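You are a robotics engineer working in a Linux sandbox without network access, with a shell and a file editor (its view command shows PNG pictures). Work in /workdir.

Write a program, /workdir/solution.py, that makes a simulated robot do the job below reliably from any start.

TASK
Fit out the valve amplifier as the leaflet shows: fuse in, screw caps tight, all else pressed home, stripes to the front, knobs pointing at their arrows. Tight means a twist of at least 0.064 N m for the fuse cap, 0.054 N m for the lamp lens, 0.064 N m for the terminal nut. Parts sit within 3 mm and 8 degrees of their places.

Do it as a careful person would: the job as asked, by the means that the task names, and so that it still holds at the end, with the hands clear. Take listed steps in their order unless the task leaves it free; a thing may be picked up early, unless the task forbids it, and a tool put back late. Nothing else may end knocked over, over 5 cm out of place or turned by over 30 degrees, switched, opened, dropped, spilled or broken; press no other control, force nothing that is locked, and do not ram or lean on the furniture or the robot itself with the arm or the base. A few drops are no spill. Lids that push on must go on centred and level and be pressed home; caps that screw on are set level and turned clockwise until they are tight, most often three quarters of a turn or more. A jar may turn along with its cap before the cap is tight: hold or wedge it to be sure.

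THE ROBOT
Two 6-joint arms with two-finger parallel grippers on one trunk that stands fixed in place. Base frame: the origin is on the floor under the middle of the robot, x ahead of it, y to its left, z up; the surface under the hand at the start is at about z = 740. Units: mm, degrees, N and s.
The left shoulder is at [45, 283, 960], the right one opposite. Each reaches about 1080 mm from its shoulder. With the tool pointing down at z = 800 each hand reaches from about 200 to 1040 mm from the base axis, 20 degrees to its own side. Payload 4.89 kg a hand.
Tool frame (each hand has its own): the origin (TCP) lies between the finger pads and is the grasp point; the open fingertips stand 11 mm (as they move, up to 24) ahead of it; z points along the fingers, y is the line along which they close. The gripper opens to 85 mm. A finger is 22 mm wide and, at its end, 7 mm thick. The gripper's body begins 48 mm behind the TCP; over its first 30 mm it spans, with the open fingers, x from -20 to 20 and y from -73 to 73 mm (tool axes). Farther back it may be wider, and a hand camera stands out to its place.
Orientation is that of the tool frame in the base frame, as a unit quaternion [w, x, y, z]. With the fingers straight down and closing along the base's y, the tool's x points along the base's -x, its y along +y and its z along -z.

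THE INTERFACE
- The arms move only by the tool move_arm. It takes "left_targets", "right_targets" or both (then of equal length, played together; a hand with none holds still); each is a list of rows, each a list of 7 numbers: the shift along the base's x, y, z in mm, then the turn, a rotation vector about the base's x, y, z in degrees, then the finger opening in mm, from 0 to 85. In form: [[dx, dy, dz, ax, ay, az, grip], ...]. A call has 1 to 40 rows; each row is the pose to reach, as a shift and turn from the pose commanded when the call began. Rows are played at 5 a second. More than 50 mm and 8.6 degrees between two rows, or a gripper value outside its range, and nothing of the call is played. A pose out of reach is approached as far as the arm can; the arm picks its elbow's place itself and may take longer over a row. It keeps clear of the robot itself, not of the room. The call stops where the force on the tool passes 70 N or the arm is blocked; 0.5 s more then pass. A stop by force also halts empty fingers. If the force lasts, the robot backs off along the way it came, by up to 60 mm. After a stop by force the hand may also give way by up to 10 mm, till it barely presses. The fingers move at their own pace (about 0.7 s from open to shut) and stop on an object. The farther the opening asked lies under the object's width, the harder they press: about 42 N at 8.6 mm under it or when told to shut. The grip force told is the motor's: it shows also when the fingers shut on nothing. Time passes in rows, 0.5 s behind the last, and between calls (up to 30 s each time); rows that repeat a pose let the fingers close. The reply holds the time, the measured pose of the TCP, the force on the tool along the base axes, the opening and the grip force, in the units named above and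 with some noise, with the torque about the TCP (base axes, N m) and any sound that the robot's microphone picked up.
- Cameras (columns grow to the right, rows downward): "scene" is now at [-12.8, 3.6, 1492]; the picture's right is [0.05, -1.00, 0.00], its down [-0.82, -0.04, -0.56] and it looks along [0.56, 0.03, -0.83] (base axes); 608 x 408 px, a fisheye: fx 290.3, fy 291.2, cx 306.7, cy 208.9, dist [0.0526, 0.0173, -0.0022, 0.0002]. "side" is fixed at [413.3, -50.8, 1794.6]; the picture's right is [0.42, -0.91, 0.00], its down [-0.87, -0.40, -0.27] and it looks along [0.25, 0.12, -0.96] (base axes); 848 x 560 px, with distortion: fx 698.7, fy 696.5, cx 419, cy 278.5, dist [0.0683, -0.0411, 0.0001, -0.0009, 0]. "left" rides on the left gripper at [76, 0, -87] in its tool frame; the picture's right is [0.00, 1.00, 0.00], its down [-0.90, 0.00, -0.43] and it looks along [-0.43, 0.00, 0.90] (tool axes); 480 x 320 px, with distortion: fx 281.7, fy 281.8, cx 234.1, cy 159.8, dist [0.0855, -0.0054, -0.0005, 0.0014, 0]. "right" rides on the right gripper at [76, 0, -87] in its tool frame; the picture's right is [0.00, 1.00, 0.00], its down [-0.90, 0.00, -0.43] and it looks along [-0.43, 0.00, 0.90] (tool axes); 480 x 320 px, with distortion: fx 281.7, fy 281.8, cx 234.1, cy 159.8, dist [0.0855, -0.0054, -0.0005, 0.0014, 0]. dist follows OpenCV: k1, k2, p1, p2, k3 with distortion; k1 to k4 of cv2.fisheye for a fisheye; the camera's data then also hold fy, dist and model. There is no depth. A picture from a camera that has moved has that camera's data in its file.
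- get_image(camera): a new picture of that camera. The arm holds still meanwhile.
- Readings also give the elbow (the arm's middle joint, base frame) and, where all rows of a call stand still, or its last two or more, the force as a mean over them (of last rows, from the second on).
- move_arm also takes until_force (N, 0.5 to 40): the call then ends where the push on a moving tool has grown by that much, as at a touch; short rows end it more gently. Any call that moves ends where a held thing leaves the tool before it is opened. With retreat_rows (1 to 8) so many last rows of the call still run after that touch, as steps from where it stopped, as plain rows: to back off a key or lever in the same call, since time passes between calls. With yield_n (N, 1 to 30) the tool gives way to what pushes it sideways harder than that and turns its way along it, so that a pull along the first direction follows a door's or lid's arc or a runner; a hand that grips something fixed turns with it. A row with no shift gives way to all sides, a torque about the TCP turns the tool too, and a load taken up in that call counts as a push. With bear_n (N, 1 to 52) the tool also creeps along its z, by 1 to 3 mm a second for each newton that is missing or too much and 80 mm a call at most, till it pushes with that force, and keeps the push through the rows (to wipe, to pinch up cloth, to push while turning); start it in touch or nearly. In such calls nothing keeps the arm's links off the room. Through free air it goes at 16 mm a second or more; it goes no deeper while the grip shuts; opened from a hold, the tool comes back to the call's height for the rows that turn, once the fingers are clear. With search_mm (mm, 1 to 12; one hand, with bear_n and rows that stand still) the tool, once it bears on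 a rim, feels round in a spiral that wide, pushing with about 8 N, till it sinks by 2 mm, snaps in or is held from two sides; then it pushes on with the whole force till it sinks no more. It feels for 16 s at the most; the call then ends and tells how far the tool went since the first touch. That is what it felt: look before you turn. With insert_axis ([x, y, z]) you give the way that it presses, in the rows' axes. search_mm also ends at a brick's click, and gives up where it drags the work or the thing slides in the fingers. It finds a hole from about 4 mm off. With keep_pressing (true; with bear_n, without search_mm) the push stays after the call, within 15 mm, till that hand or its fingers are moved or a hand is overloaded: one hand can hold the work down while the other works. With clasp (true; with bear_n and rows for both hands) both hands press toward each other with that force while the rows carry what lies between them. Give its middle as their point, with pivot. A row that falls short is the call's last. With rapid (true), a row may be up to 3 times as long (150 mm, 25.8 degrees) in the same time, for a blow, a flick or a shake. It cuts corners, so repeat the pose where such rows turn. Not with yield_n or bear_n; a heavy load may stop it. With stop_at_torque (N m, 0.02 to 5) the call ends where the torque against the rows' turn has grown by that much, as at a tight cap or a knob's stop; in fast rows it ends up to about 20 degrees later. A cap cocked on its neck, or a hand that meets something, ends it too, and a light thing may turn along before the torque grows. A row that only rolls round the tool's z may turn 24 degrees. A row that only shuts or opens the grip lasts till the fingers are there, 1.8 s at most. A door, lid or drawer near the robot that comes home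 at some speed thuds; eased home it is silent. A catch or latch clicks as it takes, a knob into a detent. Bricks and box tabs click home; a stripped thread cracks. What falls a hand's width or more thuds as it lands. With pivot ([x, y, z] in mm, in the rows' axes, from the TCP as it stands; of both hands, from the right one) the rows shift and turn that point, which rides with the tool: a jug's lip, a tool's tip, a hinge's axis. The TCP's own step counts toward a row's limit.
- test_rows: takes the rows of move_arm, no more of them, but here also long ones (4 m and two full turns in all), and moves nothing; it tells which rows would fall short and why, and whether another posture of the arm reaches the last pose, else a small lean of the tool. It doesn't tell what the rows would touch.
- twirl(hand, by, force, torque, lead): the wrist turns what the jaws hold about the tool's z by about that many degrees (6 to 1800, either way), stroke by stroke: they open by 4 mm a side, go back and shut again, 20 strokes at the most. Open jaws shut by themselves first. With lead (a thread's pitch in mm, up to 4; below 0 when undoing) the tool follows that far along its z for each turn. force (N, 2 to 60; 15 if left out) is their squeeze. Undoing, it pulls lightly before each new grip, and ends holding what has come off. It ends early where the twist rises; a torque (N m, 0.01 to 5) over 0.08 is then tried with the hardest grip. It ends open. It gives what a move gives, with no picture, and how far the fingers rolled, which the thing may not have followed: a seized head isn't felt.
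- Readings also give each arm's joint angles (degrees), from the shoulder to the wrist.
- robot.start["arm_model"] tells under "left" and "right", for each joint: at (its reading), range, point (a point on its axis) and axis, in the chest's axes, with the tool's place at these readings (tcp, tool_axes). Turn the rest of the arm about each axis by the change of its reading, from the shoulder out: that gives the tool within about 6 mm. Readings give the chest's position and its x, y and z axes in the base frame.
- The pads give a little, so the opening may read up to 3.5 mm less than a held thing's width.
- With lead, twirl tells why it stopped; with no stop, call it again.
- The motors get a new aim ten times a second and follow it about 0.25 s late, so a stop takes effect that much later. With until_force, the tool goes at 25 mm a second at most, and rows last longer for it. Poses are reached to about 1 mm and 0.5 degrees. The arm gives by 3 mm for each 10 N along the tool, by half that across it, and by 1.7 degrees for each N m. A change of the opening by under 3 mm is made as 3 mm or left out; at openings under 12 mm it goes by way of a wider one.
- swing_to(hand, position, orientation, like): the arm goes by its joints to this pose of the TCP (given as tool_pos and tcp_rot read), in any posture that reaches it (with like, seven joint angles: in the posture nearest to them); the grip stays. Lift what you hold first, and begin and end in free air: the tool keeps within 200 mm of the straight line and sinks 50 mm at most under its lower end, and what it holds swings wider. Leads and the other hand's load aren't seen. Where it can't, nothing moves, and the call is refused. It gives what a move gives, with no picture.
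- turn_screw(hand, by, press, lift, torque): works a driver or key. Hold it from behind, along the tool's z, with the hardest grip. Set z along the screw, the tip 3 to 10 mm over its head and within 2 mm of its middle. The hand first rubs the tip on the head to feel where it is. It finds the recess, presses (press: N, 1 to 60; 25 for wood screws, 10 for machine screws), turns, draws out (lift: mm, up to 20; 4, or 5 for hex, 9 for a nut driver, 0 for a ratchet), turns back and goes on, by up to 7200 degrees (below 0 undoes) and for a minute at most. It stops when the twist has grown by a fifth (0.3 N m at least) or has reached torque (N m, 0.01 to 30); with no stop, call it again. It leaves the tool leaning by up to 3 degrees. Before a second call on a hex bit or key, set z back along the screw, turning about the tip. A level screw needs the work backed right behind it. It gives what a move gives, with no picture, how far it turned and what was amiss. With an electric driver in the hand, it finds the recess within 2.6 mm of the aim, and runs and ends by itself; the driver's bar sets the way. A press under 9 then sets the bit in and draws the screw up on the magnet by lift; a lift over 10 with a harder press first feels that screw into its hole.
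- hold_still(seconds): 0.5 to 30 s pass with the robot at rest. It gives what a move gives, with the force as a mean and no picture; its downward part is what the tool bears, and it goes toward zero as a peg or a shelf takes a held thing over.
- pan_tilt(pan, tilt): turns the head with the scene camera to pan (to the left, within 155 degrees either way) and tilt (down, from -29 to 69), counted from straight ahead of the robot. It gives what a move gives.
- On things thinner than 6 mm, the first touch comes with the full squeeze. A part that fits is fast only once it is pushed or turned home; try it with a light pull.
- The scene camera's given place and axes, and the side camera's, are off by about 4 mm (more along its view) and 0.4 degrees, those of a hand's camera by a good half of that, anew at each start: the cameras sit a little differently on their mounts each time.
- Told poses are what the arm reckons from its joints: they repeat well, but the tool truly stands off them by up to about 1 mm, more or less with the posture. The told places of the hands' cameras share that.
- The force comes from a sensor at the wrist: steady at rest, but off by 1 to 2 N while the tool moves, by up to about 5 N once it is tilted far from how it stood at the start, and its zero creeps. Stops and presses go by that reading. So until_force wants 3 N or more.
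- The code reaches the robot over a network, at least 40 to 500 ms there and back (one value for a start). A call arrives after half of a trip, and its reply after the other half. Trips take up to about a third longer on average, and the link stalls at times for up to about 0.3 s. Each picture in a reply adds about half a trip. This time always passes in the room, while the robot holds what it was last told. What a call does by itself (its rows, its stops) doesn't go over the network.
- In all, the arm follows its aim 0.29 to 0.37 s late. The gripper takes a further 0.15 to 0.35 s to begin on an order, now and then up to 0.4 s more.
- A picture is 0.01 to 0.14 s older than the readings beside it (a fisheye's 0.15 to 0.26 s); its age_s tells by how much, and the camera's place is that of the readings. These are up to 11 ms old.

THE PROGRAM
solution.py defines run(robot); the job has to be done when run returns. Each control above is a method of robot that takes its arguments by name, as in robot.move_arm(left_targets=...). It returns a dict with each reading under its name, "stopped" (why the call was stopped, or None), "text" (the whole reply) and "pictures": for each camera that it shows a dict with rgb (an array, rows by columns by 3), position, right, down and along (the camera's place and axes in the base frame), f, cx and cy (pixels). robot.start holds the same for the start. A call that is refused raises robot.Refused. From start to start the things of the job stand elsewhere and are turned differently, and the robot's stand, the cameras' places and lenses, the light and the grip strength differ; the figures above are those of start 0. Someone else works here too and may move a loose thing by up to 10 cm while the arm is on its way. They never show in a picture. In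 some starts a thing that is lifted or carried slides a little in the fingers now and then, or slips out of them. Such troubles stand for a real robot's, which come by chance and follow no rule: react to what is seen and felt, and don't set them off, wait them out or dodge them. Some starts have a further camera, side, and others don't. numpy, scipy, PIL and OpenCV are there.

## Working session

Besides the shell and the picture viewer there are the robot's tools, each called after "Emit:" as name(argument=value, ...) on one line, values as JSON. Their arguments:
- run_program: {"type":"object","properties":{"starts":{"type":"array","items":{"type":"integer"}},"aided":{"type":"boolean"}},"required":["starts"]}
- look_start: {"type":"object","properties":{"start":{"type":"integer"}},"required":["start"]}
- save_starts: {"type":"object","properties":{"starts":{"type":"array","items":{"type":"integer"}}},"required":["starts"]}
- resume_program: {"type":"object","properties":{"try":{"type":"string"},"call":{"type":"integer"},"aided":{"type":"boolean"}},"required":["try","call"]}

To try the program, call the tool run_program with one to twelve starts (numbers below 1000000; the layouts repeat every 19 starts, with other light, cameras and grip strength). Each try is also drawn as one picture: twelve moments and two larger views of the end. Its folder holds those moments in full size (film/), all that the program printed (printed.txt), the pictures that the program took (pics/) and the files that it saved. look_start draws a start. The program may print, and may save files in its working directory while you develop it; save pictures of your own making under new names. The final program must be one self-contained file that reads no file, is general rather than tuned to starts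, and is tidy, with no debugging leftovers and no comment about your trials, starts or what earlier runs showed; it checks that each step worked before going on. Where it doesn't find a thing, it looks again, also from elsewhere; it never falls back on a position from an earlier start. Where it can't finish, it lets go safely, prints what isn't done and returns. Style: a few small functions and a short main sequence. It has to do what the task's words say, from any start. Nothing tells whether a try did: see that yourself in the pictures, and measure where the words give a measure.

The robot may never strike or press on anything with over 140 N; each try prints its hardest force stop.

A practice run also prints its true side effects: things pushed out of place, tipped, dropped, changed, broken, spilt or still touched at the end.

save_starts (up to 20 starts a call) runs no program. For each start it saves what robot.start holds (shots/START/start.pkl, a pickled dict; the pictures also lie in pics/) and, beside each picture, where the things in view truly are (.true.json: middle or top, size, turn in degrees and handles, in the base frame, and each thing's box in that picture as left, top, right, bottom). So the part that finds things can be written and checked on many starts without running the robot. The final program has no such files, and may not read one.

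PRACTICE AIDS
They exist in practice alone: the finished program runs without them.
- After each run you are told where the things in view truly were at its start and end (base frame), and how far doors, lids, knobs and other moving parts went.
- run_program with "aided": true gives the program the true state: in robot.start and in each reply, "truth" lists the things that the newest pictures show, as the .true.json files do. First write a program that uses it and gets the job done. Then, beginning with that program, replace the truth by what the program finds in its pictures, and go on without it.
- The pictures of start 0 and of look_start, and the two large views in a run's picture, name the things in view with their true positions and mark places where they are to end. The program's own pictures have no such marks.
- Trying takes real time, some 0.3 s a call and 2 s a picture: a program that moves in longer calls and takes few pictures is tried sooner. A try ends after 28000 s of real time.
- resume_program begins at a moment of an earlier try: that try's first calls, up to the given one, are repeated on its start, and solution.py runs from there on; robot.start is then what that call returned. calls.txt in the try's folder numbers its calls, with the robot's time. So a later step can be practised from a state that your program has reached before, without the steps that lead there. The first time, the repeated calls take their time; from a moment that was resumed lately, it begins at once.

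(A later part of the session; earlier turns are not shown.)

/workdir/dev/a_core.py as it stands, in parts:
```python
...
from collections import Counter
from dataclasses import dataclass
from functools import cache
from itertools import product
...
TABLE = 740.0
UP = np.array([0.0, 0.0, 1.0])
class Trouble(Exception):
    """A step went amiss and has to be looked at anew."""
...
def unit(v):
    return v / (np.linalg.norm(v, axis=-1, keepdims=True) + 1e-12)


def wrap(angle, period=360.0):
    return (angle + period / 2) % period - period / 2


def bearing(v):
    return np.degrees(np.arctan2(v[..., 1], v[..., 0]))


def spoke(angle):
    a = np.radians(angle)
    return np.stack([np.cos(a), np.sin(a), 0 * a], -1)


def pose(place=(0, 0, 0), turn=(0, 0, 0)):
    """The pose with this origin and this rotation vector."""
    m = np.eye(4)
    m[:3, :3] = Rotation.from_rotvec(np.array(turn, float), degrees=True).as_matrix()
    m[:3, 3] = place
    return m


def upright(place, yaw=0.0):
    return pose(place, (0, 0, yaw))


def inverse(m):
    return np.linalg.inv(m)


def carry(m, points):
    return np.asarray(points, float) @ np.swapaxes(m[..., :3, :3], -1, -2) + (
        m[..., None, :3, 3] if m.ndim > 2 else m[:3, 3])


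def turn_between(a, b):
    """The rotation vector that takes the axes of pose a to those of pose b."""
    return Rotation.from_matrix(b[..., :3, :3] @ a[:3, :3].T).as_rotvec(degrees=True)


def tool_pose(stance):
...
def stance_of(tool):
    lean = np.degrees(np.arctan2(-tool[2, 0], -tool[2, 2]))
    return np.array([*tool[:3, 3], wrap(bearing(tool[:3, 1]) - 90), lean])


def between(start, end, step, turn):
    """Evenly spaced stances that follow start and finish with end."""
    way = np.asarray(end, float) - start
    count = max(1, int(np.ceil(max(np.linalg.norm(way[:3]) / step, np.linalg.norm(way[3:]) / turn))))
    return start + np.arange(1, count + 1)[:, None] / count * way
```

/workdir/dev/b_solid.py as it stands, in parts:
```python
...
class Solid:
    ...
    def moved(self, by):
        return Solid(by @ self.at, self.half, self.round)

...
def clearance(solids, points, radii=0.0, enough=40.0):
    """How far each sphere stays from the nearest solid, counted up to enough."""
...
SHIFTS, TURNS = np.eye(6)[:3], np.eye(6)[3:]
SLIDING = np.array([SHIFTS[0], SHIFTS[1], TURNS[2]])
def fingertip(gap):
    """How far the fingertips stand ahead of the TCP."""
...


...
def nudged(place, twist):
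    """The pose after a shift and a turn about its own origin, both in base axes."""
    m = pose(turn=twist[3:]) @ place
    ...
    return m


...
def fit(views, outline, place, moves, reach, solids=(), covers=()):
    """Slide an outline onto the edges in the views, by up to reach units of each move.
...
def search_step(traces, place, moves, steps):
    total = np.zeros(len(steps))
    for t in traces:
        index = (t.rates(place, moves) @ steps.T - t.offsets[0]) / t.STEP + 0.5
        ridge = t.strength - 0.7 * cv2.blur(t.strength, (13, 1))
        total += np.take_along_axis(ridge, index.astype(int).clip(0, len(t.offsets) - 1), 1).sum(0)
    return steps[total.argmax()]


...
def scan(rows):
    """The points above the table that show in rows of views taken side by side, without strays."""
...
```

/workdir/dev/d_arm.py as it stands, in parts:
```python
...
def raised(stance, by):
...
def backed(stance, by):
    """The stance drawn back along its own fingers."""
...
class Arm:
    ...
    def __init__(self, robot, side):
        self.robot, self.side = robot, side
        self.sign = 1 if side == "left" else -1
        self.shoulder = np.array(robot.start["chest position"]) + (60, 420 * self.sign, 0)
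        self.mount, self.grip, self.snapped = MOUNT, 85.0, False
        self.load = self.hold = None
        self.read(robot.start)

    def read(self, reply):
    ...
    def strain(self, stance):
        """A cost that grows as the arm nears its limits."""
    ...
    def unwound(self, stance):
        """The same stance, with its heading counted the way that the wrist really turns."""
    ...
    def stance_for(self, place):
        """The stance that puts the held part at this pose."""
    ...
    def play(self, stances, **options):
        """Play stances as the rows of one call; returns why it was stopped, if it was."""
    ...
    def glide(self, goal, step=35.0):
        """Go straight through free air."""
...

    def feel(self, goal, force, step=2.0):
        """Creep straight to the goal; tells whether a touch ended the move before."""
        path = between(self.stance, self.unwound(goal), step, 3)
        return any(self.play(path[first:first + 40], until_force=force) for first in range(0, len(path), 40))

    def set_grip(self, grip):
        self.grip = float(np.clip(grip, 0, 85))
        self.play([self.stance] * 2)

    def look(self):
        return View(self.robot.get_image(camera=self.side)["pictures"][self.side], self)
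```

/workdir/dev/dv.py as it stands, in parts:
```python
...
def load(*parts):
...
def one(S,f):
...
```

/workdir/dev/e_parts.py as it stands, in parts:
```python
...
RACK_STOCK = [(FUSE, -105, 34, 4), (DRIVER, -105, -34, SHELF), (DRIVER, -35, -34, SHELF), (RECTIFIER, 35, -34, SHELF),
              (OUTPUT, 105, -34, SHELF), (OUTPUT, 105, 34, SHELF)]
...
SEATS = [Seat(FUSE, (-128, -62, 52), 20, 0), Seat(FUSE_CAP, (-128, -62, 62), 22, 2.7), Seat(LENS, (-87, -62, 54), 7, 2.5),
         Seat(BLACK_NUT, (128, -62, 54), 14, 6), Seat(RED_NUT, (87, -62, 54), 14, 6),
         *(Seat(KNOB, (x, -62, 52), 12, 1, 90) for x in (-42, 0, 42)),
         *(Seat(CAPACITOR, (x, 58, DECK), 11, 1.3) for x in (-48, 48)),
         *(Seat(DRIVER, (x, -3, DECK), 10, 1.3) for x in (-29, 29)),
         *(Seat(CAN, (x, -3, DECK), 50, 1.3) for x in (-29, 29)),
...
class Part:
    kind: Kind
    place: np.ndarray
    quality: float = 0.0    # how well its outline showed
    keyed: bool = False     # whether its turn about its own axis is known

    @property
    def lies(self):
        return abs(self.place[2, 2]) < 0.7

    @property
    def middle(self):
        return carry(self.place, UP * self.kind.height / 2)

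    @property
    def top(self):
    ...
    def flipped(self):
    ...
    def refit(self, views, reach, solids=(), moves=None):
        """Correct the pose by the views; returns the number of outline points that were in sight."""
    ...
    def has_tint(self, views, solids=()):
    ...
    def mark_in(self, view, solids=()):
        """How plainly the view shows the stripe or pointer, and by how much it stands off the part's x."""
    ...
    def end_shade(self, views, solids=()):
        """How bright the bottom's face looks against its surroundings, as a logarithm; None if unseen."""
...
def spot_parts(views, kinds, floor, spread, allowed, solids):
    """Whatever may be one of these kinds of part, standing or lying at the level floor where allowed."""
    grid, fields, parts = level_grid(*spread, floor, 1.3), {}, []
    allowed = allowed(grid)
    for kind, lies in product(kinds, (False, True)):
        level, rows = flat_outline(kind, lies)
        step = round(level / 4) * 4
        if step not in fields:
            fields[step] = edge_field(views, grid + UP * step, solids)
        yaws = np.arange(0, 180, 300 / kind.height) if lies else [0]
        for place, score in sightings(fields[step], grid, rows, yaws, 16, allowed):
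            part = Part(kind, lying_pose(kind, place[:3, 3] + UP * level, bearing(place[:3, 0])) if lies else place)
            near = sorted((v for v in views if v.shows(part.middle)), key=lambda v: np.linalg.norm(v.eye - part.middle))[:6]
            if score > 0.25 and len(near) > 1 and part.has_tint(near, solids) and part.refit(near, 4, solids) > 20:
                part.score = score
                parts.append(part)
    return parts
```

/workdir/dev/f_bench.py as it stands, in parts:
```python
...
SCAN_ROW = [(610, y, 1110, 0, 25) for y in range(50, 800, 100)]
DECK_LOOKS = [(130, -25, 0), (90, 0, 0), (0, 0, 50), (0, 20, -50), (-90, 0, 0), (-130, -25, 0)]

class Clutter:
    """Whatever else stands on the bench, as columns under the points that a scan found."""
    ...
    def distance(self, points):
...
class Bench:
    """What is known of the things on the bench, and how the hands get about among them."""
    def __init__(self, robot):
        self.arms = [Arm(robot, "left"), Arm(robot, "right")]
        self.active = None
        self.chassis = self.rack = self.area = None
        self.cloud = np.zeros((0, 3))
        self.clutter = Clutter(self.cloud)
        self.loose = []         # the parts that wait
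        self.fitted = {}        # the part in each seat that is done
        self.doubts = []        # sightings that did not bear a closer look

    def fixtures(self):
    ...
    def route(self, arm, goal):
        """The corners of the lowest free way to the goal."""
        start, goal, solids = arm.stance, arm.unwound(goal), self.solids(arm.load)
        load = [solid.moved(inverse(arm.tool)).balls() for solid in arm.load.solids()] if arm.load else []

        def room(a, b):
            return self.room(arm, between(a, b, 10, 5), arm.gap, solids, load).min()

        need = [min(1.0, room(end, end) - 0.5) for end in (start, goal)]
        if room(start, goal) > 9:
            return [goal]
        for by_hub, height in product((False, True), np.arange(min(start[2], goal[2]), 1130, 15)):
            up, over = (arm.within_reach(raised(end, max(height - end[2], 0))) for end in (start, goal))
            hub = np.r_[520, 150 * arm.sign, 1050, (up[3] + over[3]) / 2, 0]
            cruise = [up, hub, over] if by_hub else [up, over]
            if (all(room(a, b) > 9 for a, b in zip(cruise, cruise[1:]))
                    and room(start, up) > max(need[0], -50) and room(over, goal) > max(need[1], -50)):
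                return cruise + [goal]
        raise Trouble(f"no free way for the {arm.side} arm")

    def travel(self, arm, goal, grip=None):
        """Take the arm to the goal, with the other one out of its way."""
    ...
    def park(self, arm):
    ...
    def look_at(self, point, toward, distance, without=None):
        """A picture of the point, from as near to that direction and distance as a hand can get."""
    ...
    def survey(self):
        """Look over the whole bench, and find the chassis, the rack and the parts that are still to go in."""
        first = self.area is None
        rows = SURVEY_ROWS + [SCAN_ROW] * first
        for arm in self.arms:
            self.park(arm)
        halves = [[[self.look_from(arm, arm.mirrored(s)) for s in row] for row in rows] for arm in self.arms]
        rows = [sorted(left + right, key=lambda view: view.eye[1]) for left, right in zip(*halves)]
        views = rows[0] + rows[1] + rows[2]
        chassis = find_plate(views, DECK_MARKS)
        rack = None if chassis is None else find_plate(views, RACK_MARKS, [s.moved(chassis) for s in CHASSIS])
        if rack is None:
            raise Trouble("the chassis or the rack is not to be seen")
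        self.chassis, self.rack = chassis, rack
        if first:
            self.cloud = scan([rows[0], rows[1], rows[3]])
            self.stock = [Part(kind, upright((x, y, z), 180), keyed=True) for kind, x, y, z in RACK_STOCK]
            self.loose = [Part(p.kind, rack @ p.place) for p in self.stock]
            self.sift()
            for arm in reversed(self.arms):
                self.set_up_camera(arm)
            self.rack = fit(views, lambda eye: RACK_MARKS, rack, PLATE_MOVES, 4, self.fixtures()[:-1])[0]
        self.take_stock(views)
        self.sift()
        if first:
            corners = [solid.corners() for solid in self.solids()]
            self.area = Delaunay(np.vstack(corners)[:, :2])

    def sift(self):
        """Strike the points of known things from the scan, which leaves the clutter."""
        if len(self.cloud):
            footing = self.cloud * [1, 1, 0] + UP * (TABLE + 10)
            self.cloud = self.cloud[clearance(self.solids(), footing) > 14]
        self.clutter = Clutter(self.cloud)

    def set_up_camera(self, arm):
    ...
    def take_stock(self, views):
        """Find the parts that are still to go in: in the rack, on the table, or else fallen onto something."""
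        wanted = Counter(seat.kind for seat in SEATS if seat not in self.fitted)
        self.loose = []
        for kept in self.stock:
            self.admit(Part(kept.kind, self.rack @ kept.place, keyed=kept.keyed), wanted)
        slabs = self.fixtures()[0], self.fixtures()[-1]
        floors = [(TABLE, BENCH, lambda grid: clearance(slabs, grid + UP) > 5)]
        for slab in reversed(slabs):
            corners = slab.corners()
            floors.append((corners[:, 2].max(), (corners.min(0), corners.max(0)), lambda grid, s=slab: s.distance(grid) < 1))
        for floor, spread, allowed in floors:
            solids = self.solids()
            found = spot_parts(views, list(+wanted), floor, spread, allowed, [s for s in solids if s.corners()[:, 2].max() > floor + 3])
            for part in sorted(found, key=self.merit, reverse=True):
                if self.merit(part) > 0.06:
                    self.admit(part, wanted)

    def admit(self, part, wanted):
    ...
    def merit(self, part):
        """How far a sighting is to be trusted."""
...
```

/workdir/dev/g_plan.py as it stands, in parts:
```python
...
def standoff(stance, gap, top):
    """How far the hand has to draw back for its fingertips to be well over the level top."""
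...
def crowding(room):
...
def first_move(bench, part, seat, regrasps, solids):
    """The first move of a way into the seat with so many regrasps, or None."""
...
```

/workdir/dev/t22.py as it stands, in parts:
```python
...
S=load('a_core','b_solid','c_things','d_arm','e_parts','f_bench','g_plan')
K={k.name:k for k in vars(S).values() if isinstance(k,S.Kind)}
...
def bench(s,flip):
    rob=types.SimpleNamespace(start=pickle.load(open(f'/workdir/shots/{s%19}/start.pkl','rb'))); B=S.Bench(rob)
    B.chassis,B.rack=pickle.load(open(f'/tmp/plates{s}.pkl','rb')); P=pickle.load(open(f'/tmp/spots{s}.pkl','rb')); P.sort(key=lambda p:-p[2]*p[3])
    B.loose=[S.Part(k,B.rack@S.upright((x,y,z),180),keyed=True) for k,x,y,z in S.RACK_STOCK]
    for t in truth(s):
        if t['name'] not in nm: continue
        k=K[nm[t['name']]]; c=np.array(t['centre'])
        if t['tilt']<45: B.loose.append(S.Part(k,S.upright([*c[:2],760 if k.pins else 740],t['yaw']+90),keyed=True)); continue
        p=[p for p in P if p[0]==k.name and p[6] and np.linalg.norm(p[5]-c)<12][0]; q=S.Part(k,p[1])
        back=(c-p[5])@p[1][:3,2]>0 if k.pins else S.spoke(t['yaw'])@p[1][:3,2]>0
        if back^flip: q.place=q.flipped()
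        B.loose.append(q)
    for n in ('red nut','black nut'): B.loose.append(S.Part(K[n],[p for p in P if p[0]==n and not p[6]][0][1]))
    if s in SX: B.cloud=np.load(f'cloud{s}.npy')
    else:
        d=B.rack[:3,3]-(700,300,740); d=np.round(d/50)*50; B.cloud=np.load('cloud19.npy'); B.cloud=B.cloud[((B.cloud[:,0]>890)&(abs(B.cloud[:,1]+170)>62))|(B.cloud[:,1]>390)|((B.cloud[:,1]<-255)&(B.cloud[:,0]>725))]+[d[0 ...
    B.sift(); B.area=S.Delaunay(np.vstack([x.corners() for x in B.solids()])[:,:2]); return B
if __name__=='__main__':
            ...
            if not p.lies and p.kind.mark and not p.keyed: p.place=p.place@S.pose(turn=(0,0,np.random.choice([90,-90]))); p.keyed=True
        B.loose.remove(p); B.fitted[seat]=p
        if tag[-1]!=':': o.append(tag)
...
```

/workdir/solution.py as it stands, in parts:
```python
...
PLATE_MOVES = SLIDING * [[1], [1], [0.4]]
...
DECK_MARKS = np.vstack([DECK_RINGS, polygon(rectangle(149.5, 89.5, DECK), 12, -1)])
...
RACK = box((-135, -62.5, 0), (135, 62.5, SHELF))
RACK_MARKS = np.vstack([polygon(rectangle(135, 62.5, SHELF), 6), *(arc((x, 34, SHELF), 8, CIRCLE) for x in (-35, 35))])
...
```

```bash
cd /workdir/dev; python - <<'E'
import re
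def sub(f,a,b,n=1):
    s=open(f).read(); assert s.count(a)>=1,(f,a); open(f,'w').write(s.replace(a,b) if n==0 else s.replace(a,b,n))
sub('a_core.py','from dataclasses import dataclass\n','from contextlib import suppress\nfrom dataclasses import dataclass, replace\n')
sub('b_solid.py','    total = np.zeros(len(steps))\n','    total = -0.01 * sum(len(t.points) for t in traces) * (steps ** 2).sum(1) / (steps ** 2).max()\n')
sub('e_parts.py','''    quality: float = 0.0    # how well its outline showed
    keyed: bool = False     # whether its turn about its own axis is known
''','''    keyed: bool = False     # whether its turn about its own axis is known
    score: float = 0.0      # how well it stood out in the survey
    quality: float = 0.0    # how well its outline showed when it was last fitted
''')
sub('e_parts.py','''bearing(place[:3, 0])) if lies else place)
''','''bearing(place[:3, 0])) if lies else place, score=score)
''')
sub('e_parts.py','                part.score = score\n','')
sub('f_bench.py','''        self.chassis, self.rack = chassis, rack
        if first:
            self.cloud = scan([rows[0], rows[1], rows[3]])
            self.stock = [Part(kind, upright((x, y, z), 180), keyed=True) for kind, x, y, z in RACK_STOCK]
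            self.loose = [Part(p.kind, rack @ p.place) for p in self.stock]
            self.sift()
            for arm in reversed(self.arms):
                self.set_up_camera(arm)
            self.rack = fit(views, lambda eye: RACK_MARKS, rack, PLATE_MOVES, 4, self.fixtures()[:-1])[0]
        self.take_stock(views)
''','''        self.chassis = chassis
        self.put_rack(rack)
        if first:
            self.cloud = scan([rows[0], rows[1], rows[3]])
            self.loose = [Part(kind, rack @ upright(at, 180), keyed=True) for kind, *at in RACK_STOCK]
            self.sift()
            for arm in reversed(self.arms):
                self.set_up_camera(arm)
            self.put_rack(fit(views, lambda eye: RACK_MARKS, rack, PLATE_MOVES, 4, self.fixtures()[:-1])[0])
        self.take_stock(views)
''')
sub('f_bench.py','''    def sift(self):''','''    def put_rack(self, rack):
        """Take note of the rack's pose. What stands in it goes along, and the other loose parts are forgotten."""
        self.loose = [replace(part, place=rack @ inverse(self.rack) @ part.place) for part in self.loose
                      if not part.lies and RACK.moved(self.rack).distance(part.place[:3, 3]) < 2]
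        self.rack = rack

    def sift(self):''')
sub('f_bench.py','''still to go in: in the rack, on the table, or else fallen onto something."""
        wanted = Counter(seat.kind for seat in SEATS if seat not in self.fitted)
        self.loose = []
        for kept in self.stock:
            self.admit(Part(kept.kind, self.rack @ kept.place, keyed=kept.keyed), wanted)
''','''still missing: on the table, or else on the rack or the chassis."""
        wanted = Counter(seat.kind for seat in SEATS if seat not in self.fitted) - Counter(part.kind for part in self.loose)
''')
sub('f_bench.py','        self.fitted = {}        # the part in each seat that is done\n','        self.fitted = []        # the seats that are done\n')
sub('f_bench.py','''        start, goal, solids = arm.stance, arm.unwound(goal), self.solids(arm.load)
''','''        start, goal, solids = arm.stance, arm.unwound(goal), self.solids()
''')
sub('f_bench.py','''        if room(start, goal) > 9:
            return [goal]
        for by_hub, height in product((False, True), np.arange(min(start[2], goal[2]), 1130, 15)):
''','''        lowest = min(start[2], goal[2])
        if (lowest > CRUISE or np.linalg.norm((goal - start)[:2]) < 60) and room(start, goal) > 9:
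            return [goal]
        for by_hub, height in product((False, True), np.arange(lowest if load else max(lowest, CRUISE), 1130, 15)):
''')
sub('f_bench.py','''        need = [min(1.0, room(end, end) - 0.5) for end in (start, goal)]
''','''        need = [max(-50, min(1.0, room(end, end) - 0.5)) for end in (start, goal)]
''')
sub('f_bench.py','''            if (all(room(a, b) > 9 for a, b in zip(cruise, cruise[1:]))
                    and room(start, up) > max(need[0], -50) and room(over, goal) > max(need[1], -50)):
''','''            if all(room(a, b) > 9 for a, b in zip(cruise, cruise[1:])) and room(start, up) > need[0] and room(over, goal) > need[1]:
''')
sub('f_bench.py','DECK_LOOKS =','CRUISE = 940.0\nDECK_LOOKS =')
sub('d_arm.py','self.load = self.hold = None\n','self.load = self.hold = self.origin = None\n')
sub('d_arm.py','''    def feel(self, goal, force, step=2.0):
        """Creep straight to the goal; tells whether a touch ended the move before."""
        path = between(self.stance, self.unwound(goal), step, 3)
        return any(self.play(path[first:first + 40], until_force=force) for first in range(0, len(path), 40))
''','''    def feel(self, goal, force, step=2.0):
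        """Creep straight to the goal; tells whether a touch ended the move before."""
        path = between(self.stance, self.unwound(goal), step, 3)
        return any(self.play(path[first:first + 40], until_force=force) for first in range(0, len(path), 40))

    def sink(self, level, force, step=2.0):
        """Creep straight down to below the level, till a touch; returns how far above the level that was."""
        self.feel(raised(self.stance, level - self.stance[2] - 4 - force / 2), force, step)
        return self.stance[2] - level

    def rise(self, by):
        self.glide(raised(self.stance, by), 15)
''')
sub('t22.py','B.fitted[seat]=p','B.fitted.append(seat)')
sub('t22.py','    B.sift(); B.area','    c=B.cloud; B.cloud=c[S.cKDTree(c).query(c,[30])[0][:,0]<18]; B.sift(); B.area')
E
cat > h_skills.py <<'E'


# ---------------------------------------------------------------- looking closely

PLAIN = 0.3     # the contrast from which a stripe or pointer counts as seen


def locate(bench, part, views):
    """Correct a loose part's pose by close views, and strike it off if it is not there."""
    solids = bench.solids(part)
    if part.refit(views, 6, solids) < 15 or part.quality < 0.2 or not part.has_tint(views, solids):
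        bench.loose.remove(part)
        bench.doubts.append(part)
        raise Trouble(f"the {part.kind.name} is not where it was seen")


def read_mark(part, view, solids):
    """Turn a standing part's pose to where the view shows its mark; returns that turn, or None."""
    if part.kind.mark and not part.lies:
        contrast, turn = part.mark_in(view, solids)
        facing = unit(view.eye - part.middle)[:2] @ spoke(bearing(part.place[:3, 0]) + turn)[:2]
        if contrast > PLAIN:
            if part.kind.flats or facing > 0.3 or not part.keyed:
                part.place, part.keyed = part.place @ upright(0, turn), bool(part.kind.flats or facing > 0.3)
            return turn


def find_mark(bench, part):
    """Go round a standing part until its mark has been seen from straight ahead."""
    start, turn = bearing(np.array([300, 0, 0]) - part.middle), None
    for angle in (0, 120, -120, 60, -60, 180, 0):
        side = spoke(start + angle) if turn is None else part.place[:3, 0]
        view = bench.look_at(part.middle, UP + side * (0.3 if part.kind.flats else 1.3), 150, part)
        locate(bench, part, [view])
        turn = read_mark(part, view, bench.solids(part))
        if part.keyed:
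            return
    raise Trouble(f"the mark of the {part.kind.name} is not to be seen")


def find_bottom(bench, part):
    """Look at both ends of a lying part: its bottom is the darker one."""
    views = [bench.look_at(part.middle, UP + side * part.place[:3, 2], 160, part) for side in (-1, 1)]
    locate(bench, part, views)
    places = part.place, part.flipped()
    shades = [Part(part.kind, place).end_shade(views, bench.solids(part)) for place in places]
    part.place = places[np.argmin([-0.9 if shade is None else shade for shade in shades])]


def refit_load(bench, arm, view, way, least):
    """Follow the held part if the view shows it moved that way in the fingers, by more than least."""
    part = replace(arm.load)
    part.refit([view], 10, moves=np.r_[way, 0, 0, 0][None])
    if part.quality > 0.2 and np.linalg.norm(part.middle - arm.load.middle) > least:
        arm.load.place, arm.hold = part.place, inverse(arm.tool) @ part.place


def refit_chassis(bench, view, covers):
    """The chassis's pose as this very view shows it, which takes out the arm's own error."""
    covers = covers + [solid for solid in bench.solids()[1:]]
    moves = np.vstack([SLIDING, SHIFTS[2]]) * [[1], [1], [0.3], [0.4]]
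    chassis, quality, seen = fit([view], lambda eye: DECK_MARKS, bench.chassis, moves, 3, covers=covers)
    if seen > 25 and quality < 0.3:
        raise Trouble("the chassis is not where it was seen")
    return chassis if seen > 25 else bench.chassis


# ---------------------------------------------------------------- handling

PECKS = [(0, 0), *((1.5, angle) for angle in (0, 180, 60, 240, 120, 300)), *((3, angle) for angle in range(0, 360, 40))]


def pick_up(bench, part, move):
    """Take the part as planned and lift it; declines if a last look shows it to lie otherwise."""
    arm, planned = move.arm, replace(part)
    hold = inverse(tool_pose(move.pick)) @ part.place
    bench.travel(arm, backed(move.pick, standoff(move.pick, move.opening, part.top)), move.opening)
    view = arm.look()
    locate(bench, part, [view])
    if part.kind.flats:
        read_mark(part, view, bench.solids(part))
    if np.linalg.norm(part.middle - planned.middle) > 3 or np.linalg.norm(turn_between(planned.place, part.place)) > 8:
        return False
    pick = stance_of(part.place @ inverse(hold))
    arm.glide(backed(pick, standoff(pick, move.opening, part.top)))
    if arm.feel(pick, 6, 4):
        raise Trouble(f"the fingers met something on their way to the {part.kind.name}")
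    arm.set_grip(0)
    if not -4.5 < arm.gap - move.width < 3:
        arm.set_grip(move.opening)
        bench.doubts.append(part)
        raise Trouble(f"the fingers did not close on the {part.kind.name}")
    hold[::2, 3] += carry(inverse(arm.tool), pick[:3])[::2]
    bench.loose.remove(part)
    arm.load, arm.hold, arm.origin = part, hold, part.place
    refit_load(bench, arm, arm.look(), spoke(pick[3]), 1.5)
    if arm.feel(raised(arm.stance, part.lift), 15, 4):
        raise Trouble(f"the {part.kind.name} sticks")
    return True


def lower_into(arm, place, entry, slack):
    """Feel the held part down to within slack of its place, trying round about where it meets a rim."""
    kind = arm.load.kind
    turns = [0, 7, -7, 14, -14] if kind.period and not kind.flats else [0]
    tries = [(*PECKS[0], turn) for turn in turns] + [(*peck, 0) for peck in PECKS[1:]]
    for away, angle, turn in tries:
        goal = arm.stance_for(nudged(place, np.r_[away * spoke(arm.stance[3] + angle), 0, 0, turn]))
        arm.glide(raised(goal, arm.stance[2] - goal[2]))
        height = arm.sink(goal[2], 5)
        if height < slack:
            return
        arm.rise(max(entry + 4 - height, 4) if height > entry - 8 else 8)
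    raise Trouble(f"the {kind.name} does not go in")


def release(arm):
    """Open the fingers and draw them back from what they held."""
    part, arm.load = arm.load, None
    arm.set_grip(max(arm.gap + 9, 15))
    arm.glide(backed(arm.stance, standoff(arm.stance, arm.gap, part.top)), 15)


def set_down(bench, arm, place):
    """Stand or lay the held part on the table or in the rack."""
    part = arm.load
    rest = Part(part.kind, place)
    bench.travel(arm, raised(arm.stance_for(place), rest.lift))
    refit_load(bench, arm, arm.look(), UP, 2)
    if rest.lift > 14:
        lower_into(arm, place, rest.lift - 14, 5)
    else:
        arm.sink(arm.stance_for(place)[2] - 6, 4)
    part.place[2, 3] = place[2, 3]
    bench.loose.append(part)
    release(arm)


def screw_tight(arm, seat):
    """Turn the held part down its thread until the twist has risen."""
    part, arm.load, rolled = arm.load, None, 0
    for _ in range(6):
        reply = arm.read(arm.robot.twirl(hand=arm.side, by=1800, force=15, torque=0.1, lead=part.kind.lead))
        arm.grip, rolled = arm.gap, rolled + abs(reply["fingers rolled"])
        tight = "torque" in (reply["stopped"] or "")
        if tight and abs(reply["fingers rolled"]) < 45:
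            break
    arm.rise(standoff(arm.stance, arm.gap, part.top))
    if not tight or rolled < 0.5 * 360 * seat.catch / part.kind.lead:
        raise Trouble(f"the {part.kind.name} did not screw down")


def fingertip_over(bench, point, solids, headings=range(0, 360, 15), way=0 * UP):
    """The arm and the stance that best set the shut fingertips on the point and can go that way from there."""
    heading, lean = np.array(list(product(headings, (0, 8, -8, 16, -16, 25, -25))), float).T
    stances = np.c_[np.tile(point, (len(lean), 1)), heading, lean]
    stances[:, :3] -= (tool_pose(stances)[:, :3, 0] * 9 * np.sign(lean)[:, None])
    stances, options = backed(stances, fingertip(0)), []
    for arm in bench.arms:
        room = np.min([bench.room(arm, stances + np.r_[shift, 0, 0], 0, solids) for shift in (-2 * UP, 30 * UP, way)], 0)
        cost = crowding(room) + arm.strain(stances) + np.abs(lean) + 4 * (arm is not bench.active)
        cost += np.abs(wrap(heading - arm.stance[3])) / 200
        options.append((cost.min(), arm, stances[cost.argmin()]))
    cost, arm, stance = min(options, key=lambda option: option[0])
    if not np.isfinite(cost):
        raise Trouble("no fingertip gets there")
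    return arm, stance


def press(bench, seat, chassis, force):
    """Press on the top of what is in the seat; returns how far above home it stands."""
    top = carry(seat.place(chassis), UP * seat.kind.height)
    arm, stance = fingertip_over(bench, top, [s for s in bench.solids() if s.distance(top) > 12])
    bench.travel(arm, raised(stance, 22), 0)
    height = arm.sink(stance[2], force)
    arm.rise(22 - height)
    return height


def install(bench, arm, seat):
    """Bring the held part into its seat, make it fast, and feel that it is home."""
    part, kind = arm.load, seat.kind
    bench.travel(arm, raised(arm.stance_for(seat.place(bench.chassis)), seat.entry + 12))
    view = arm.look()
    refit_load(bench, arm, view, UP, 2)
    chassis = refit_chassis(bench, view, part.solids())
    if kind.flats:
        read_mark(part, view, [])
        arm.hold = inverse(arm.tool) @ part.place
    place = seat.place(chassis)
    if not kind.period:
        place = upright(place[:3, 3], bearing(part.place[:3, 0]))
    elif kind.period < 360:
        place = place @ upright(0, kind.period * round(wrap(bearing(part.place[:3, 0]) - bearing(place[:3, 0])) / kind.period))
    lower_into(arm, place, seat.entry, seat.catch + 2.5)
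    if kind.lead:
        screw_tight(arm, seat)
    else:
        if seat.catch:
            arm.sink(arm.stance_for(place)[2], 18, 1)
        release(arm)
    bench.fitted.append(seat)
    if abs(press(bench, seat, chassis, 25 if seat.catch and not kind.lead else 4)) > 2.5:
        bench.fitted.remove(seat)
        raise Trouble(f"the {kind.name} is not home")


def roll_out(bench, part):
    """Roll a hemmed-in part toward more room, under the shut fingertips."""
    solids, across = bench.solids(part), np.cross(part.place[:3, 2], UP)
    ahead = [part.middle + np.outer([20, 40, 60], way) for way in (across, -across)]
    rooms = [np.minimum(clearance(solids, points, enough=80), bench.clutter.distance(points)).sum() for points in ahead]
    way = across if rooms[0] > rooms[1] else -across
    start = part.middle + UP * part.kind.radius - 7 * way
    arm, stance = fingertip_over(bench, start, solids, bearing(way) + np.array([0, 180]), 30 * way)
    bench.travel(arm, raised(stance, 20), 0)
    arm.sink(stance[2], 3, 1)
    arm.feel(arm.stance + np.r_[30 * way - UP, 0, 0], 12)
    arm.rise(20)
    part.place = nudged(part.place, np.r_[15 * way, 0, 0, 0])


def let_go(bench):
    """After a trouble: put back what the hand holds, and draw the hand clear."""
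    arm = bench.active
    if arm is None:
        return
    with suppress(Trouble):
        arm.glide(raised(arm.stance, 20) if arm.load else backed(arm.stance, 40), 10)
    with suppress(Trouble):
        if arm.load:
            set_down(bench, arm, arm.origin)
    with suppress(Trouble):
        if arm.load:
            arm.sink(TABLE, 4, 3)
            release(arm)
E
cat > i_main.py <<'E'


# ---------------------------------------------------------------- the job

def fill(bench, seat):
    """Bring one part into this seat, by way of as few regrasps as may be."""
    parts = [part for part in bench.loose if part.kind is seat.kind]
    if not parts:
        raise Trouble(f"no {seat.kind.name} is to be seen")
    part, fresh = min(parts, key=lambda part: (part.lies, part.middle[0])), True
    for _ in range(10):
        if part.lies and fresh:
            find_bottom(bench, part)
        elif not part.lies and part.kind.mark and not part.keyed:
            find_mark(bench, part)
        plans = ((regrasps, first_move(bench, part, seat, regrasps, bench.solids(part))) for regrasps in range(3))
        regrasps, move = next((plan for plan in plans if plan[1]), (0, None))
        fresh = True
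        if move is None and part.lies:
            roll_out(bench, part)
        elif move is None:
            break
        elif not pick_up(bench, part, move):
            fresh = False
        elif regrasps:
            set_down(bench, move.arm, move.target)
        else:
            return install(bench, move.arm, seat)
    raise Trouble(f"the {seat.kind.name} cannot be brought to its seat")


def run(robot):
    bench = Bench(robot)
    for _ in range(16):
        try:
            bench.survey()
            for seat in SEATS:
                if seat not in bench.fitted:
                    fill(bench, seat)
            break
        except (Trouble, robot.Refused) as trouble:
            print(f"Looking again: {trouble}.")
            let_go(bench)
    for arm in bench.arms:
        with suppress(Trouble):
            bench.park(arm)
    undone = [seat.kind.name for seat in SEATS if seat not in bench.fitted]
    print("Not done: " + ", ".join(undone) if undone else "The amplifier is fitted out.")
E
cat > z_dev.py <<'E'


# ================================================================ DEV ONLY
import pickle, json, os, sys, time, traceback, functools
np.set_printoptions(precision=1, suppress=True, linewidth=200)
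CFG = json.load(open('/workdir/dev/cfg.json'))
LOG = open('log.txt', 'w'); META = open('views.pkl', 'wb')
class D: n = 0; t = 0; depth = 0; truth = []; bench = None; troubles = 0; T0 = time.time(); tag = ''
def log(*a): print(f'{D.n:4d} {D.t:6.0f} ' + ' ' * D.depth, *a, file=LOG, flush=True)
NAMES = {'knob': 'pointer knob', 'capacitor': 'filter capacitor', 'fuse': 'cartridge fuse', 'rectifier': 'rectifier valve'}
def centre(p): return carry(p.place, UP * (p.kind.height - p.kind.pins) / 2)
def vs(p):
    name = NAMES.get(p.kind.name, p.kind.name)
    ts = [t for t in D.truth if t['name'] == name or ('nut' in name and 'nut' in t['name'])]
    s = f"{p.kind.name} {centre(p)} {'L%.0f' % bearing(p.place[:3, 2]) if p.lies else 'S%.0f' % bearing(p.place[:3, 0])} q{p.quality:.2f}"
    if ts:
        t = min(ts, key=lambda t: np.linalg.norm(t['centre'] - centre(p)))
        s += f" | err {centre(p) - t['centre']} " + (f"yaw {t['yaw']:.0f}" if p.lies else f"dyaw {wrap(bearing(p.place[:3, 0]) - 90 - t['yaw']):.0f}") + f" tilt {t['tilt']}"
    return s
class Proxy:
    def __init__(s, r): s.r = r; s.start = r.start; s.Refused = r.Refused
    def __getattr__(s, k):
        f = getattr(s.r, k)
        def g(**o):
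            r = f(**o); D.n += 1; D.t = r.get('t', D.t)
            if k == 'get_image': D.truth = r.get('truth', [])
            if r.get('heard'): log('heard', r['heard'])
            if k == 'twirl': log('twirl', r.get('fingers rolled'), r.get('strokes'), (r['stopped'] or '')[:80], r[o['hand'] + '_tool_pos'])
            elif r.get('stopped') and 'until_force' not in o: log('STOP', r['stopped'][:200])
            D.last = r
            return r
        return g
def watch(owner, name, before=None, after=None):
    f = getattr(owner, name) if owner else globals()[name]
    @functools.wraps(f)
    def g(*a, **o):
        if before: log(name, before(*a, **o)); D.depth += 1
        old, D.tag = D.tag, name if not owner else D.tag
        try: r = f(*a, **o)
        finally: D.depth -= bool(before); D.tag = old
        if after:
            s = after(r, *a, **o)
            if s is not None: log(name, '->', s)
        return r
    setattr(owner, name, g) if owner else globals().__setitem__(name, g)
def dump(p): return p.kind.name, p.place.copy()
def _look(v, arm):
    b = D.bench
    pickle.dump(dict(n=D.n + 1, side=arm.side, tool=arm.tool, gap=arm.gap, mount=arm.mount, tag=D.tag, truth=D.truth, chassis=b.chassis, rack=b.rack,
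                     loose=[dump(p) for p in b.loose], fitted=[SEATS.index(s) for s in b.fitted], load=arm.load and dump(arm.load)), META); META.flush()
def _fill(b, seat):
    D.bench = b
    st = dict(n=D.n, chassis=b.chassis, rack=b.rack, cloud=b.cloud, area=b.area.points, loose=[(*dump(p), p.keyed) for p in b.loose], fitted=[SEATS.index(s) for s in b.fitted],
              arms=[(a.mount, a.grip) for a in b.arms], active=b.active and b.arms.index(b.active))
    pickle.dump(st, open(f'state{D.n}.pkl', 'wb'))
    return f'=========== {SEATS.index(seat)} {seat.kind.name} real {time.time() - D.T0:.0f} cpu {time.process_time():.0f}'
def _let(b):
    D.troubles += 1; e = sys.exc_info()[1]
    log('TROUBLE', e, [f'{f.name}' for f in traceback.extract_tb(e.__traceback__) if f.name != 'g'])
    if D.troubles > CFG.get('troubles', 3): raise SystemExit
    return ''
def _chassis(r, b, v, c):
    t = [t for t in D.truth if 'chassis' in t['name']]
    return f"{(r - b.chassis)[:3, 3]} {wrap(bearing(r[:3, 0]) - bearing(b.chassis[:3, 0])):.1f} q{D.fit[1]:.2f} n{D.fit[2]}" + (f" err {r[:2, 3] - t[0]['centre'][:2]}" if t else '')
def _init(r, b, robot): D.bench = b
watch(Bench, '__init__', None, _init)
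watch(Arm, 'look', None, _look)
watch(None, 'fit', None, lambda r, *a, **o: setattr(D, 'fit', r))
watch(Bench, 'survey', lambda b: '', lambda r, b: f"chassis {b.chassis[:2, 3]} {bearing(b.chassis[:3, 0]):.1f} rack {b.rack[:2, 3]} {bearing(b.rack[:3, 0]):.1f} cloud {len(b.cloud)} " + '; '.join(f"{p.kind.name} {p.middle[0]:.0f},{p.middle[1]:.0f}{'L' * int(p.lies)} {b.merit(p):.2f}" for p in b.loose if p.score))
watch(None, 'fill', _fill)
watch(None, 'let_go', _let)
watch(Part, 'refit', None, lambda r, p, *a, **o: f'{vs(p)} n{r}' if D.tag in ('locate', 'refit_load', 'check') else None)
watch(None, 'locate'); watch(None, 'find_mark', lambda *a: ''); watch(None, 'find_bottom', lambda *a: '', lambda r, b, p: vs(p))
watch(None, 'refit_load', None, lambda r, b, arm, *a: vs(arm.load) + f' gap {arm.gap}')
watch(Part, 'mark_in', None, lambda r, *a: f'{r[0]:.2f} {r[1]:.1f}')
watch(Part, 'end_shade', None, lambda r, *a: f'{r}'[:6])
watch(None, 'refit_chassis', None, _chassis)
watch(None, 'pick_up', lambda b, p, m: f'{m.arm.side} {m.pick} w{m.width:.0f} o{m.opening:.0f} c{m.cost:.1f} to {m.target[:3, 3]}')
watch(None, 'set_down', lambda b, a, p: f'{a.stance_for(p)}')
watch(None, 'install', lambda b, a, s: '')
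watch(None, 'roll_out', lambda b, p: vs(p))
watch(Arm, 'sink', None, lambda r, a, l, f, *x: f"{r:.1f} F{f} {a.stance} {D.last[a.side + '_contact_force']}")
watch(None, 'press', lambda *a: '')
_run = run
def run(robot):
    if CFG.get('state'):
        st = pickle.load(open(CFG['state'], 'rb')); K = {s.kind.name: s.kind for s in SEATS}; real = Bench.survey; D.n = st['n']
        def once(b):
            Bench.survey = real
            b.chassis, b.rack, b.cloud, b.area = st['chassis'], st['rack'], st['cloud'], Delaunay(st['area']); b.clutter = Clutter(b.cloud)
            b.loose = [Part(K[k], p, kd) for k, p, kd in st['loose']]; b.fitted = [SEATS[i] for i in st['fitted']]
            for a, (m, g) in zip(b.arms, st['arms']): a.mount, a.grip = m, g
            b.active = None if st['active'] is None else b.arms[st['active']]
        Bench.survey = once
    if CFG.get('seats'): SEATS[:] = [SEATS[i] for i in CFG['seats']]
    try: _run(Proxy(robot))
    except SystemExit: print('dev stop')
    except Exception: log(traceback.format_exc()); print(traceback.format_exc()[-400:])
    log(f'END real {time.time() - D.T0:.0f} cpu {time.process_time():.0f}')
E
echo '{"troubles":2}' > cfg.json
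cat > ../all.sh <<'E'
#!/bin/bash
/workdir/mk.sh a_core b_solid c_things d_arm e_parts f_bench g_plan h_skills i_main "$@"
E
chmod +x ../all.sh; ../all.sh z_dev; python -m pyflakes ../solution.py 2>&1 | head; (python t22.py 19 21 22 23 24 25 26 27 > /tmp/o1.txt 2>&1 &) ; python t22.py 28 29 32 33 34 35 37; sleep 20; cat /tmp/o1.txt
```

```text
python3.13: No module named pyflakes
28 24s fus:l0(0,c18) len:l0(0,c14) cap:l1(-45,c21) cap:l2(0,c10,ax)r1(-25,c21) can:r1(-25,c33) can:r1(-35,c11)
29 35s fus:l0(0,c18) cap:r1(-55,c13) len:r0(-2,c18) cap:r1(35,c12) cap:r2(0,c8)r1(-45,c12) can:r1(-35,c11) can:r1(-35,c20)
32 20s fus:l0(0,c18) len:r0(0,c14) cap:l1(45,c13) cap:l1(45,c12) can:l1(25,c11) can:l1(-35,c11)
33 24s fus:r0(-20,c18) len:r0(0,c14) nut:l0(0,c16) kno:l0(-8,c15) cap:l1(35,c12) cap:r1(-35,c23) can:r1(-55,c12) can:r1(-35,c11)
34 38s fus:l0(0,c18) cap:r1(-55,c13) len:r0(0,c14) cap:r2(0,c10,ax)r1(-45,c12) cap:FAIL can:l1(45,c14) can:l2(0,c10,ax)l1(25,c11)
35 23s fus:r0(20,c18) len:r0(0,c15) kno:r0(20,c16) cap:l1(45,c12) cap:l2(0,c9)l1(-45,c12) can:l1(25,c11) can:FAIL
37 19s fus:l0(0,c18) len:r0(0,c14) nut:r0(4,c22) cap:l1(-25,c13) can:r1(25,c12) can:l1(-35,c12)
19 24s fus:l0(0,c18) len:r0(0,c14) cap:l1(45,c13) cap:l2(0,c10)l1(-55,c11) can:l1(25,c11) can:FAIL
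21 24s fus:l0(0,c18) len:r0(0,c14) cap:r1(-25,c13) cap:l2(15,c14)l1(-55,c11) can:r1(-35,c11) can:FAIL
22 46s fus:l0(0,c18) cap:l2(35,c16)l1(-55,c12) len:l0(0,c14) kno:FAIL cap:l1(25,c20) cap:FAIL can:l1(25,c11) can:r1(-35,c12)
23 29s fus:l0(0,c18) len:l0(0,c14) cap:l1(-55,c11) cap:l1(-25,c13) can:l1(25,c11) can:l1(25,c11)
24 41s fus:l0(0,c18) len:l0(0,c14) cap:r1(-55,c12) cap:l2(0,c8)l1(25,c13) can:r1(25,c12) can:r1(25,c11)
25 27s fus:l0(20,c18) cap:r1(-55,c13)r0(2,c16) len:r0(0,c14) cap:r1(-55,c11) cap:l2(30,c19,ax)l1(45,c12) can:r1(25,c11) can:r1(25,c11) val:r0(20,c12)
```

Emit:
run_program(starts=[23], aided=true)

```text
start 23: the program ran to its end; ended at 506 s after 275 calls; force stops 0; side effects: ls board was pushed out of place; ls board is still touched; picture: runs/019_start23/film.png
truly, at the start (base frame, mm): amplifier chassis middle [640.0, 95.0, 793.0], turned -90.0 degrees; cartridge fuse middle [496.0, 373.0, 760.0], turned 87.0 degrees; output valve middle [703.0, 295.0, 807.0], turned 87.0 degrees; output valve middle [706.0, 363.0, 807.0], turned 87.0 degrees; rectifier valve middle [633.0, 298.0, 796.0], turned 87.0 degrees; driver valve middle [493.0, 305.0, 780.0], turned 87.0 degrees; driver valve middle [563.0, 301.0, 780.0], turned 87.0 degrees; filter capacitor middle [413.0, 366.0, 754.0], turned 163.0 degrees; filter capacitor middle [473.0, 75.0, 754.0], turned -73.0 degrees; screening can middle [508.0, -114.0, 755.0], turned -87.0 degrees; screening can middle [443.0, -88.0, 755.0], turned -104.0 degrees; pointer knob middle [636.0, -97.0, 748.0], turned 56.0 degrees; pointer knob middle [696.0, -179.0, 748.0], turned -102.0 degrees; pointer knob middle [590.0, -136.0, 748.0], turned -106.0 degrees; fuse cap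 middle [499.0, -178.0, 753.0], turned -104.0 degrees; lamp lens middle [687.0, -137.0, 749.0], turned -94.0 degrees
truly, at the end (base frame, mm): amplifier chassis middle [640.0, 95.0, 793.0], turned -90.0 degrees; cartridge fuse middle [496.0, 373.0, 760.0], turned 87.0 degrees; output valve middle [703.0, 295.0, 807.0], turned 87.0 degrees; output valve middle [706.0, 363.0, 807.0], turned 87.0 degrees; rectifier valve middle [633.0, 298.0, 796.0], turned 87.0 degrees; driver valve middle [493.0, 305.0, 780.0], turned 87.0 degrees; driver valve middle [563.0, 301.0, 780.0], turned 87.0 degrees; filter capacitor middle [413.0, 366.0, 754.0], turned 163.0 degrees; filter capacitor middle [473.0, 75.0, 754.0], turned -73.0 degrees; screening can middle [508.0, -114.0, 755.0], turned -87.0 degrees; screening can middle [443.0, -88.0, 755.0], turned -104.0 degrees; pointer knob middle [636.0, -97.0, 748.0], turned 56.0 degrees; pointer knob middle [696.0, -179.0, 748.0], turned -102.0 degrees; pointer knob middle [590.0, -136.0, 748.0], turned -106.0 degrees; fuse cap middle [499.0, -178.0, 753.0], turned -104.0 degrees; lamp lens middle [687.0, -137.0, 749.0], turned -94.0 degrees
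Looking again: the fuse is not where it was seen.
Looking again: no free way for the left arm.
Looking again: no free way for the left arm.
dev stop
```

```bash
cd /workdir; cat runs/019_start23/log.txt | cut -c1-420
```

```text
   0      0  survey 
 129    212  survey -> chassis [639.9  95.1] -89.9 rack [599.9 334. ] -2.6 cloud 49019 red nut 495,28 0.48; knob 637,-97 0.39; lamp lens 687,-138 0.35; knob 590,-135 0.34; knob 696,-180 0.33; black nut 551,-215 0.32; fuse cap 499,-178 0.28; capacitor 412,361L 0.23; capacitor 479,77L 0.21; screening can 509,-113L 0.20; screening can 444,-87L 0.17
 129    212  fill =========== 0 fuse real 120 cpu 22
 129    212   pick_up left [496.6 372.7 790.1 462.4   0. ] w6 o20 c16.9 to [577.7 223.  792.8]
 135    237    refit -> fuse [496.6 372.7 760. ] S177 q0.00 | err [ 0.6 -0.3  0. ] dyaw 0 tilt 0 n0
 135    237  TROUBLE the fuse is not where it was seen ['run', 'fill', 'pick_up', 'locate']
 135    237  let_go 
 136    240  survey 
 189    327  survey -> chassis [640.3  94.9] -90.0 rack [599.9 334.1] -2.6 cloud 49019 red nut 495,28 0.49; knob 637,-97 0.39; lamp lens 687,-138 0.36; black nut 551,-215 0.34; knob 590,-135 0.34; knob 696,-179 0.34; fuse cap 499,-178 0.26; capacitor 412,361L 0.23; capacitor 479,77L 0.22; screening can 508,-114L 0.19; screening can 444,-87L 0.18; fuse 507,590 0.12
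 189    327  fill =========== 0 fuse real 187 cpu 38
 189    327   pick_up left [506.9 590.  786.1   0.    0. ] w6 o20 c16.0 to [578.4 223.  792. ]
 195    356    refit -> fuse [504.1 594.3 756. ] S0 q0.29 | err [  8.1 221.3  -4. ] dyaw -177 tilt 0 n69
 195    356   pick_up left [504.1 594.3 786.1   0.    0. ] w6 o20 c15.0 to [578.4 223.  792. ]
 197    359    refit -> fuse [503.8 594.8 756. ] S0 q0.26 | err [  7.8 221.8  -4. ] dyaw -177 tilt 0 n69
 201    365    refit -> fuse [504.7 594.8 756. ] S0 q0.30 | err [  8.7 221.8  -4. ] dyaw -177 tilt 0 n21
 201    365    refit_load -> fuse [503.8 594.8 756. ] S0 q0.26 | err [  7.8 221.8  -4. ] dyaw -177 tilt 0 gap 5.9
 202    368   install 
 202    368  TROUBLE no free way for the left arm ['run', 'fill', 'install', 'travel', 'route']
 202    368  let_go 
 203    370   set_down [504.  594.8 785.9   0.   -0. ]
 205    371    refit -> fuse [504.4 594.4 781.7] S0 q0.25 | err [  8.4 221.4  21.7] dyaw -177 tilt 0 n27
 205    371    refit_load -> fuse [504.4 594.4 781.7] S0 q0.26 | err [  8.4 221.4  21.7] dyaw -177 tilt 0 gap 5.9
 207    378    sink -> -4.2 F5 [504.3 594.5 785.9   0.2   0. ] [0.7, 1.0, 1.0]
 209    381  survey 
 262    468  survey -> chassis [640.2  94.9] -90.0 rack [599.9 333.8] -2.6 cloud 49019 red nut 495,28 0.49; knob 637,-97 0.39; lamp lens 687,-138 0.36; knob 590,-135 0.35; knob 696,-180 0.34; black nut 551,-215 0.33; fuse cap 499,-178 0.28; capacitor 412,361L 0.24; capacitor 479,77L 0.22; screening can 508,-113L 0.21; screening can 444,-87L 0.18; fuse 507,590 0.14
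 262    468  fill =========== 0 fuse real 266 cpu 53
 262    468   pick_up left [507.3 590.5 786.1   0.    0. ] w6 o20 c16.0 to [578.3 222.9 792. ]
 268    495    refit -> fuse [506.3 594.4 756. ] S0 q0.38 | err [ 10.3 221.4  -4. ] dyaw -177 tilt 0 n69
 268    495   pick_up left [506.3 594.4 786.1   0.    0. ] w6 o20 c15.0 to [578.3 222.9 792. ]
 270    497    refit -> fuse [506.5 594.4 756. ] S0 q0.40 | err [ 10.5 221.4  -4. ] dyaw -177 tilt 0 n69
 274    503    refit -> fuse [510.9 594.4 756. ] S0 q0.59 | err [ 14.9 221.4  -4. ] dyaw -177 tilt 0 n11
 274    503    refit_load -> fuse [510.9 594.4 756. ] S0 q0.40 | err [ 14.9 221.4  -4. ] dyaw -177 tilt 0 gap 5.9
 275    506   install 
 275    506  TROUBLE no free way for the left arm ['run', 'fill', 'install', 'travel', 'route']
 275    506  END real 281 cpu 54
```

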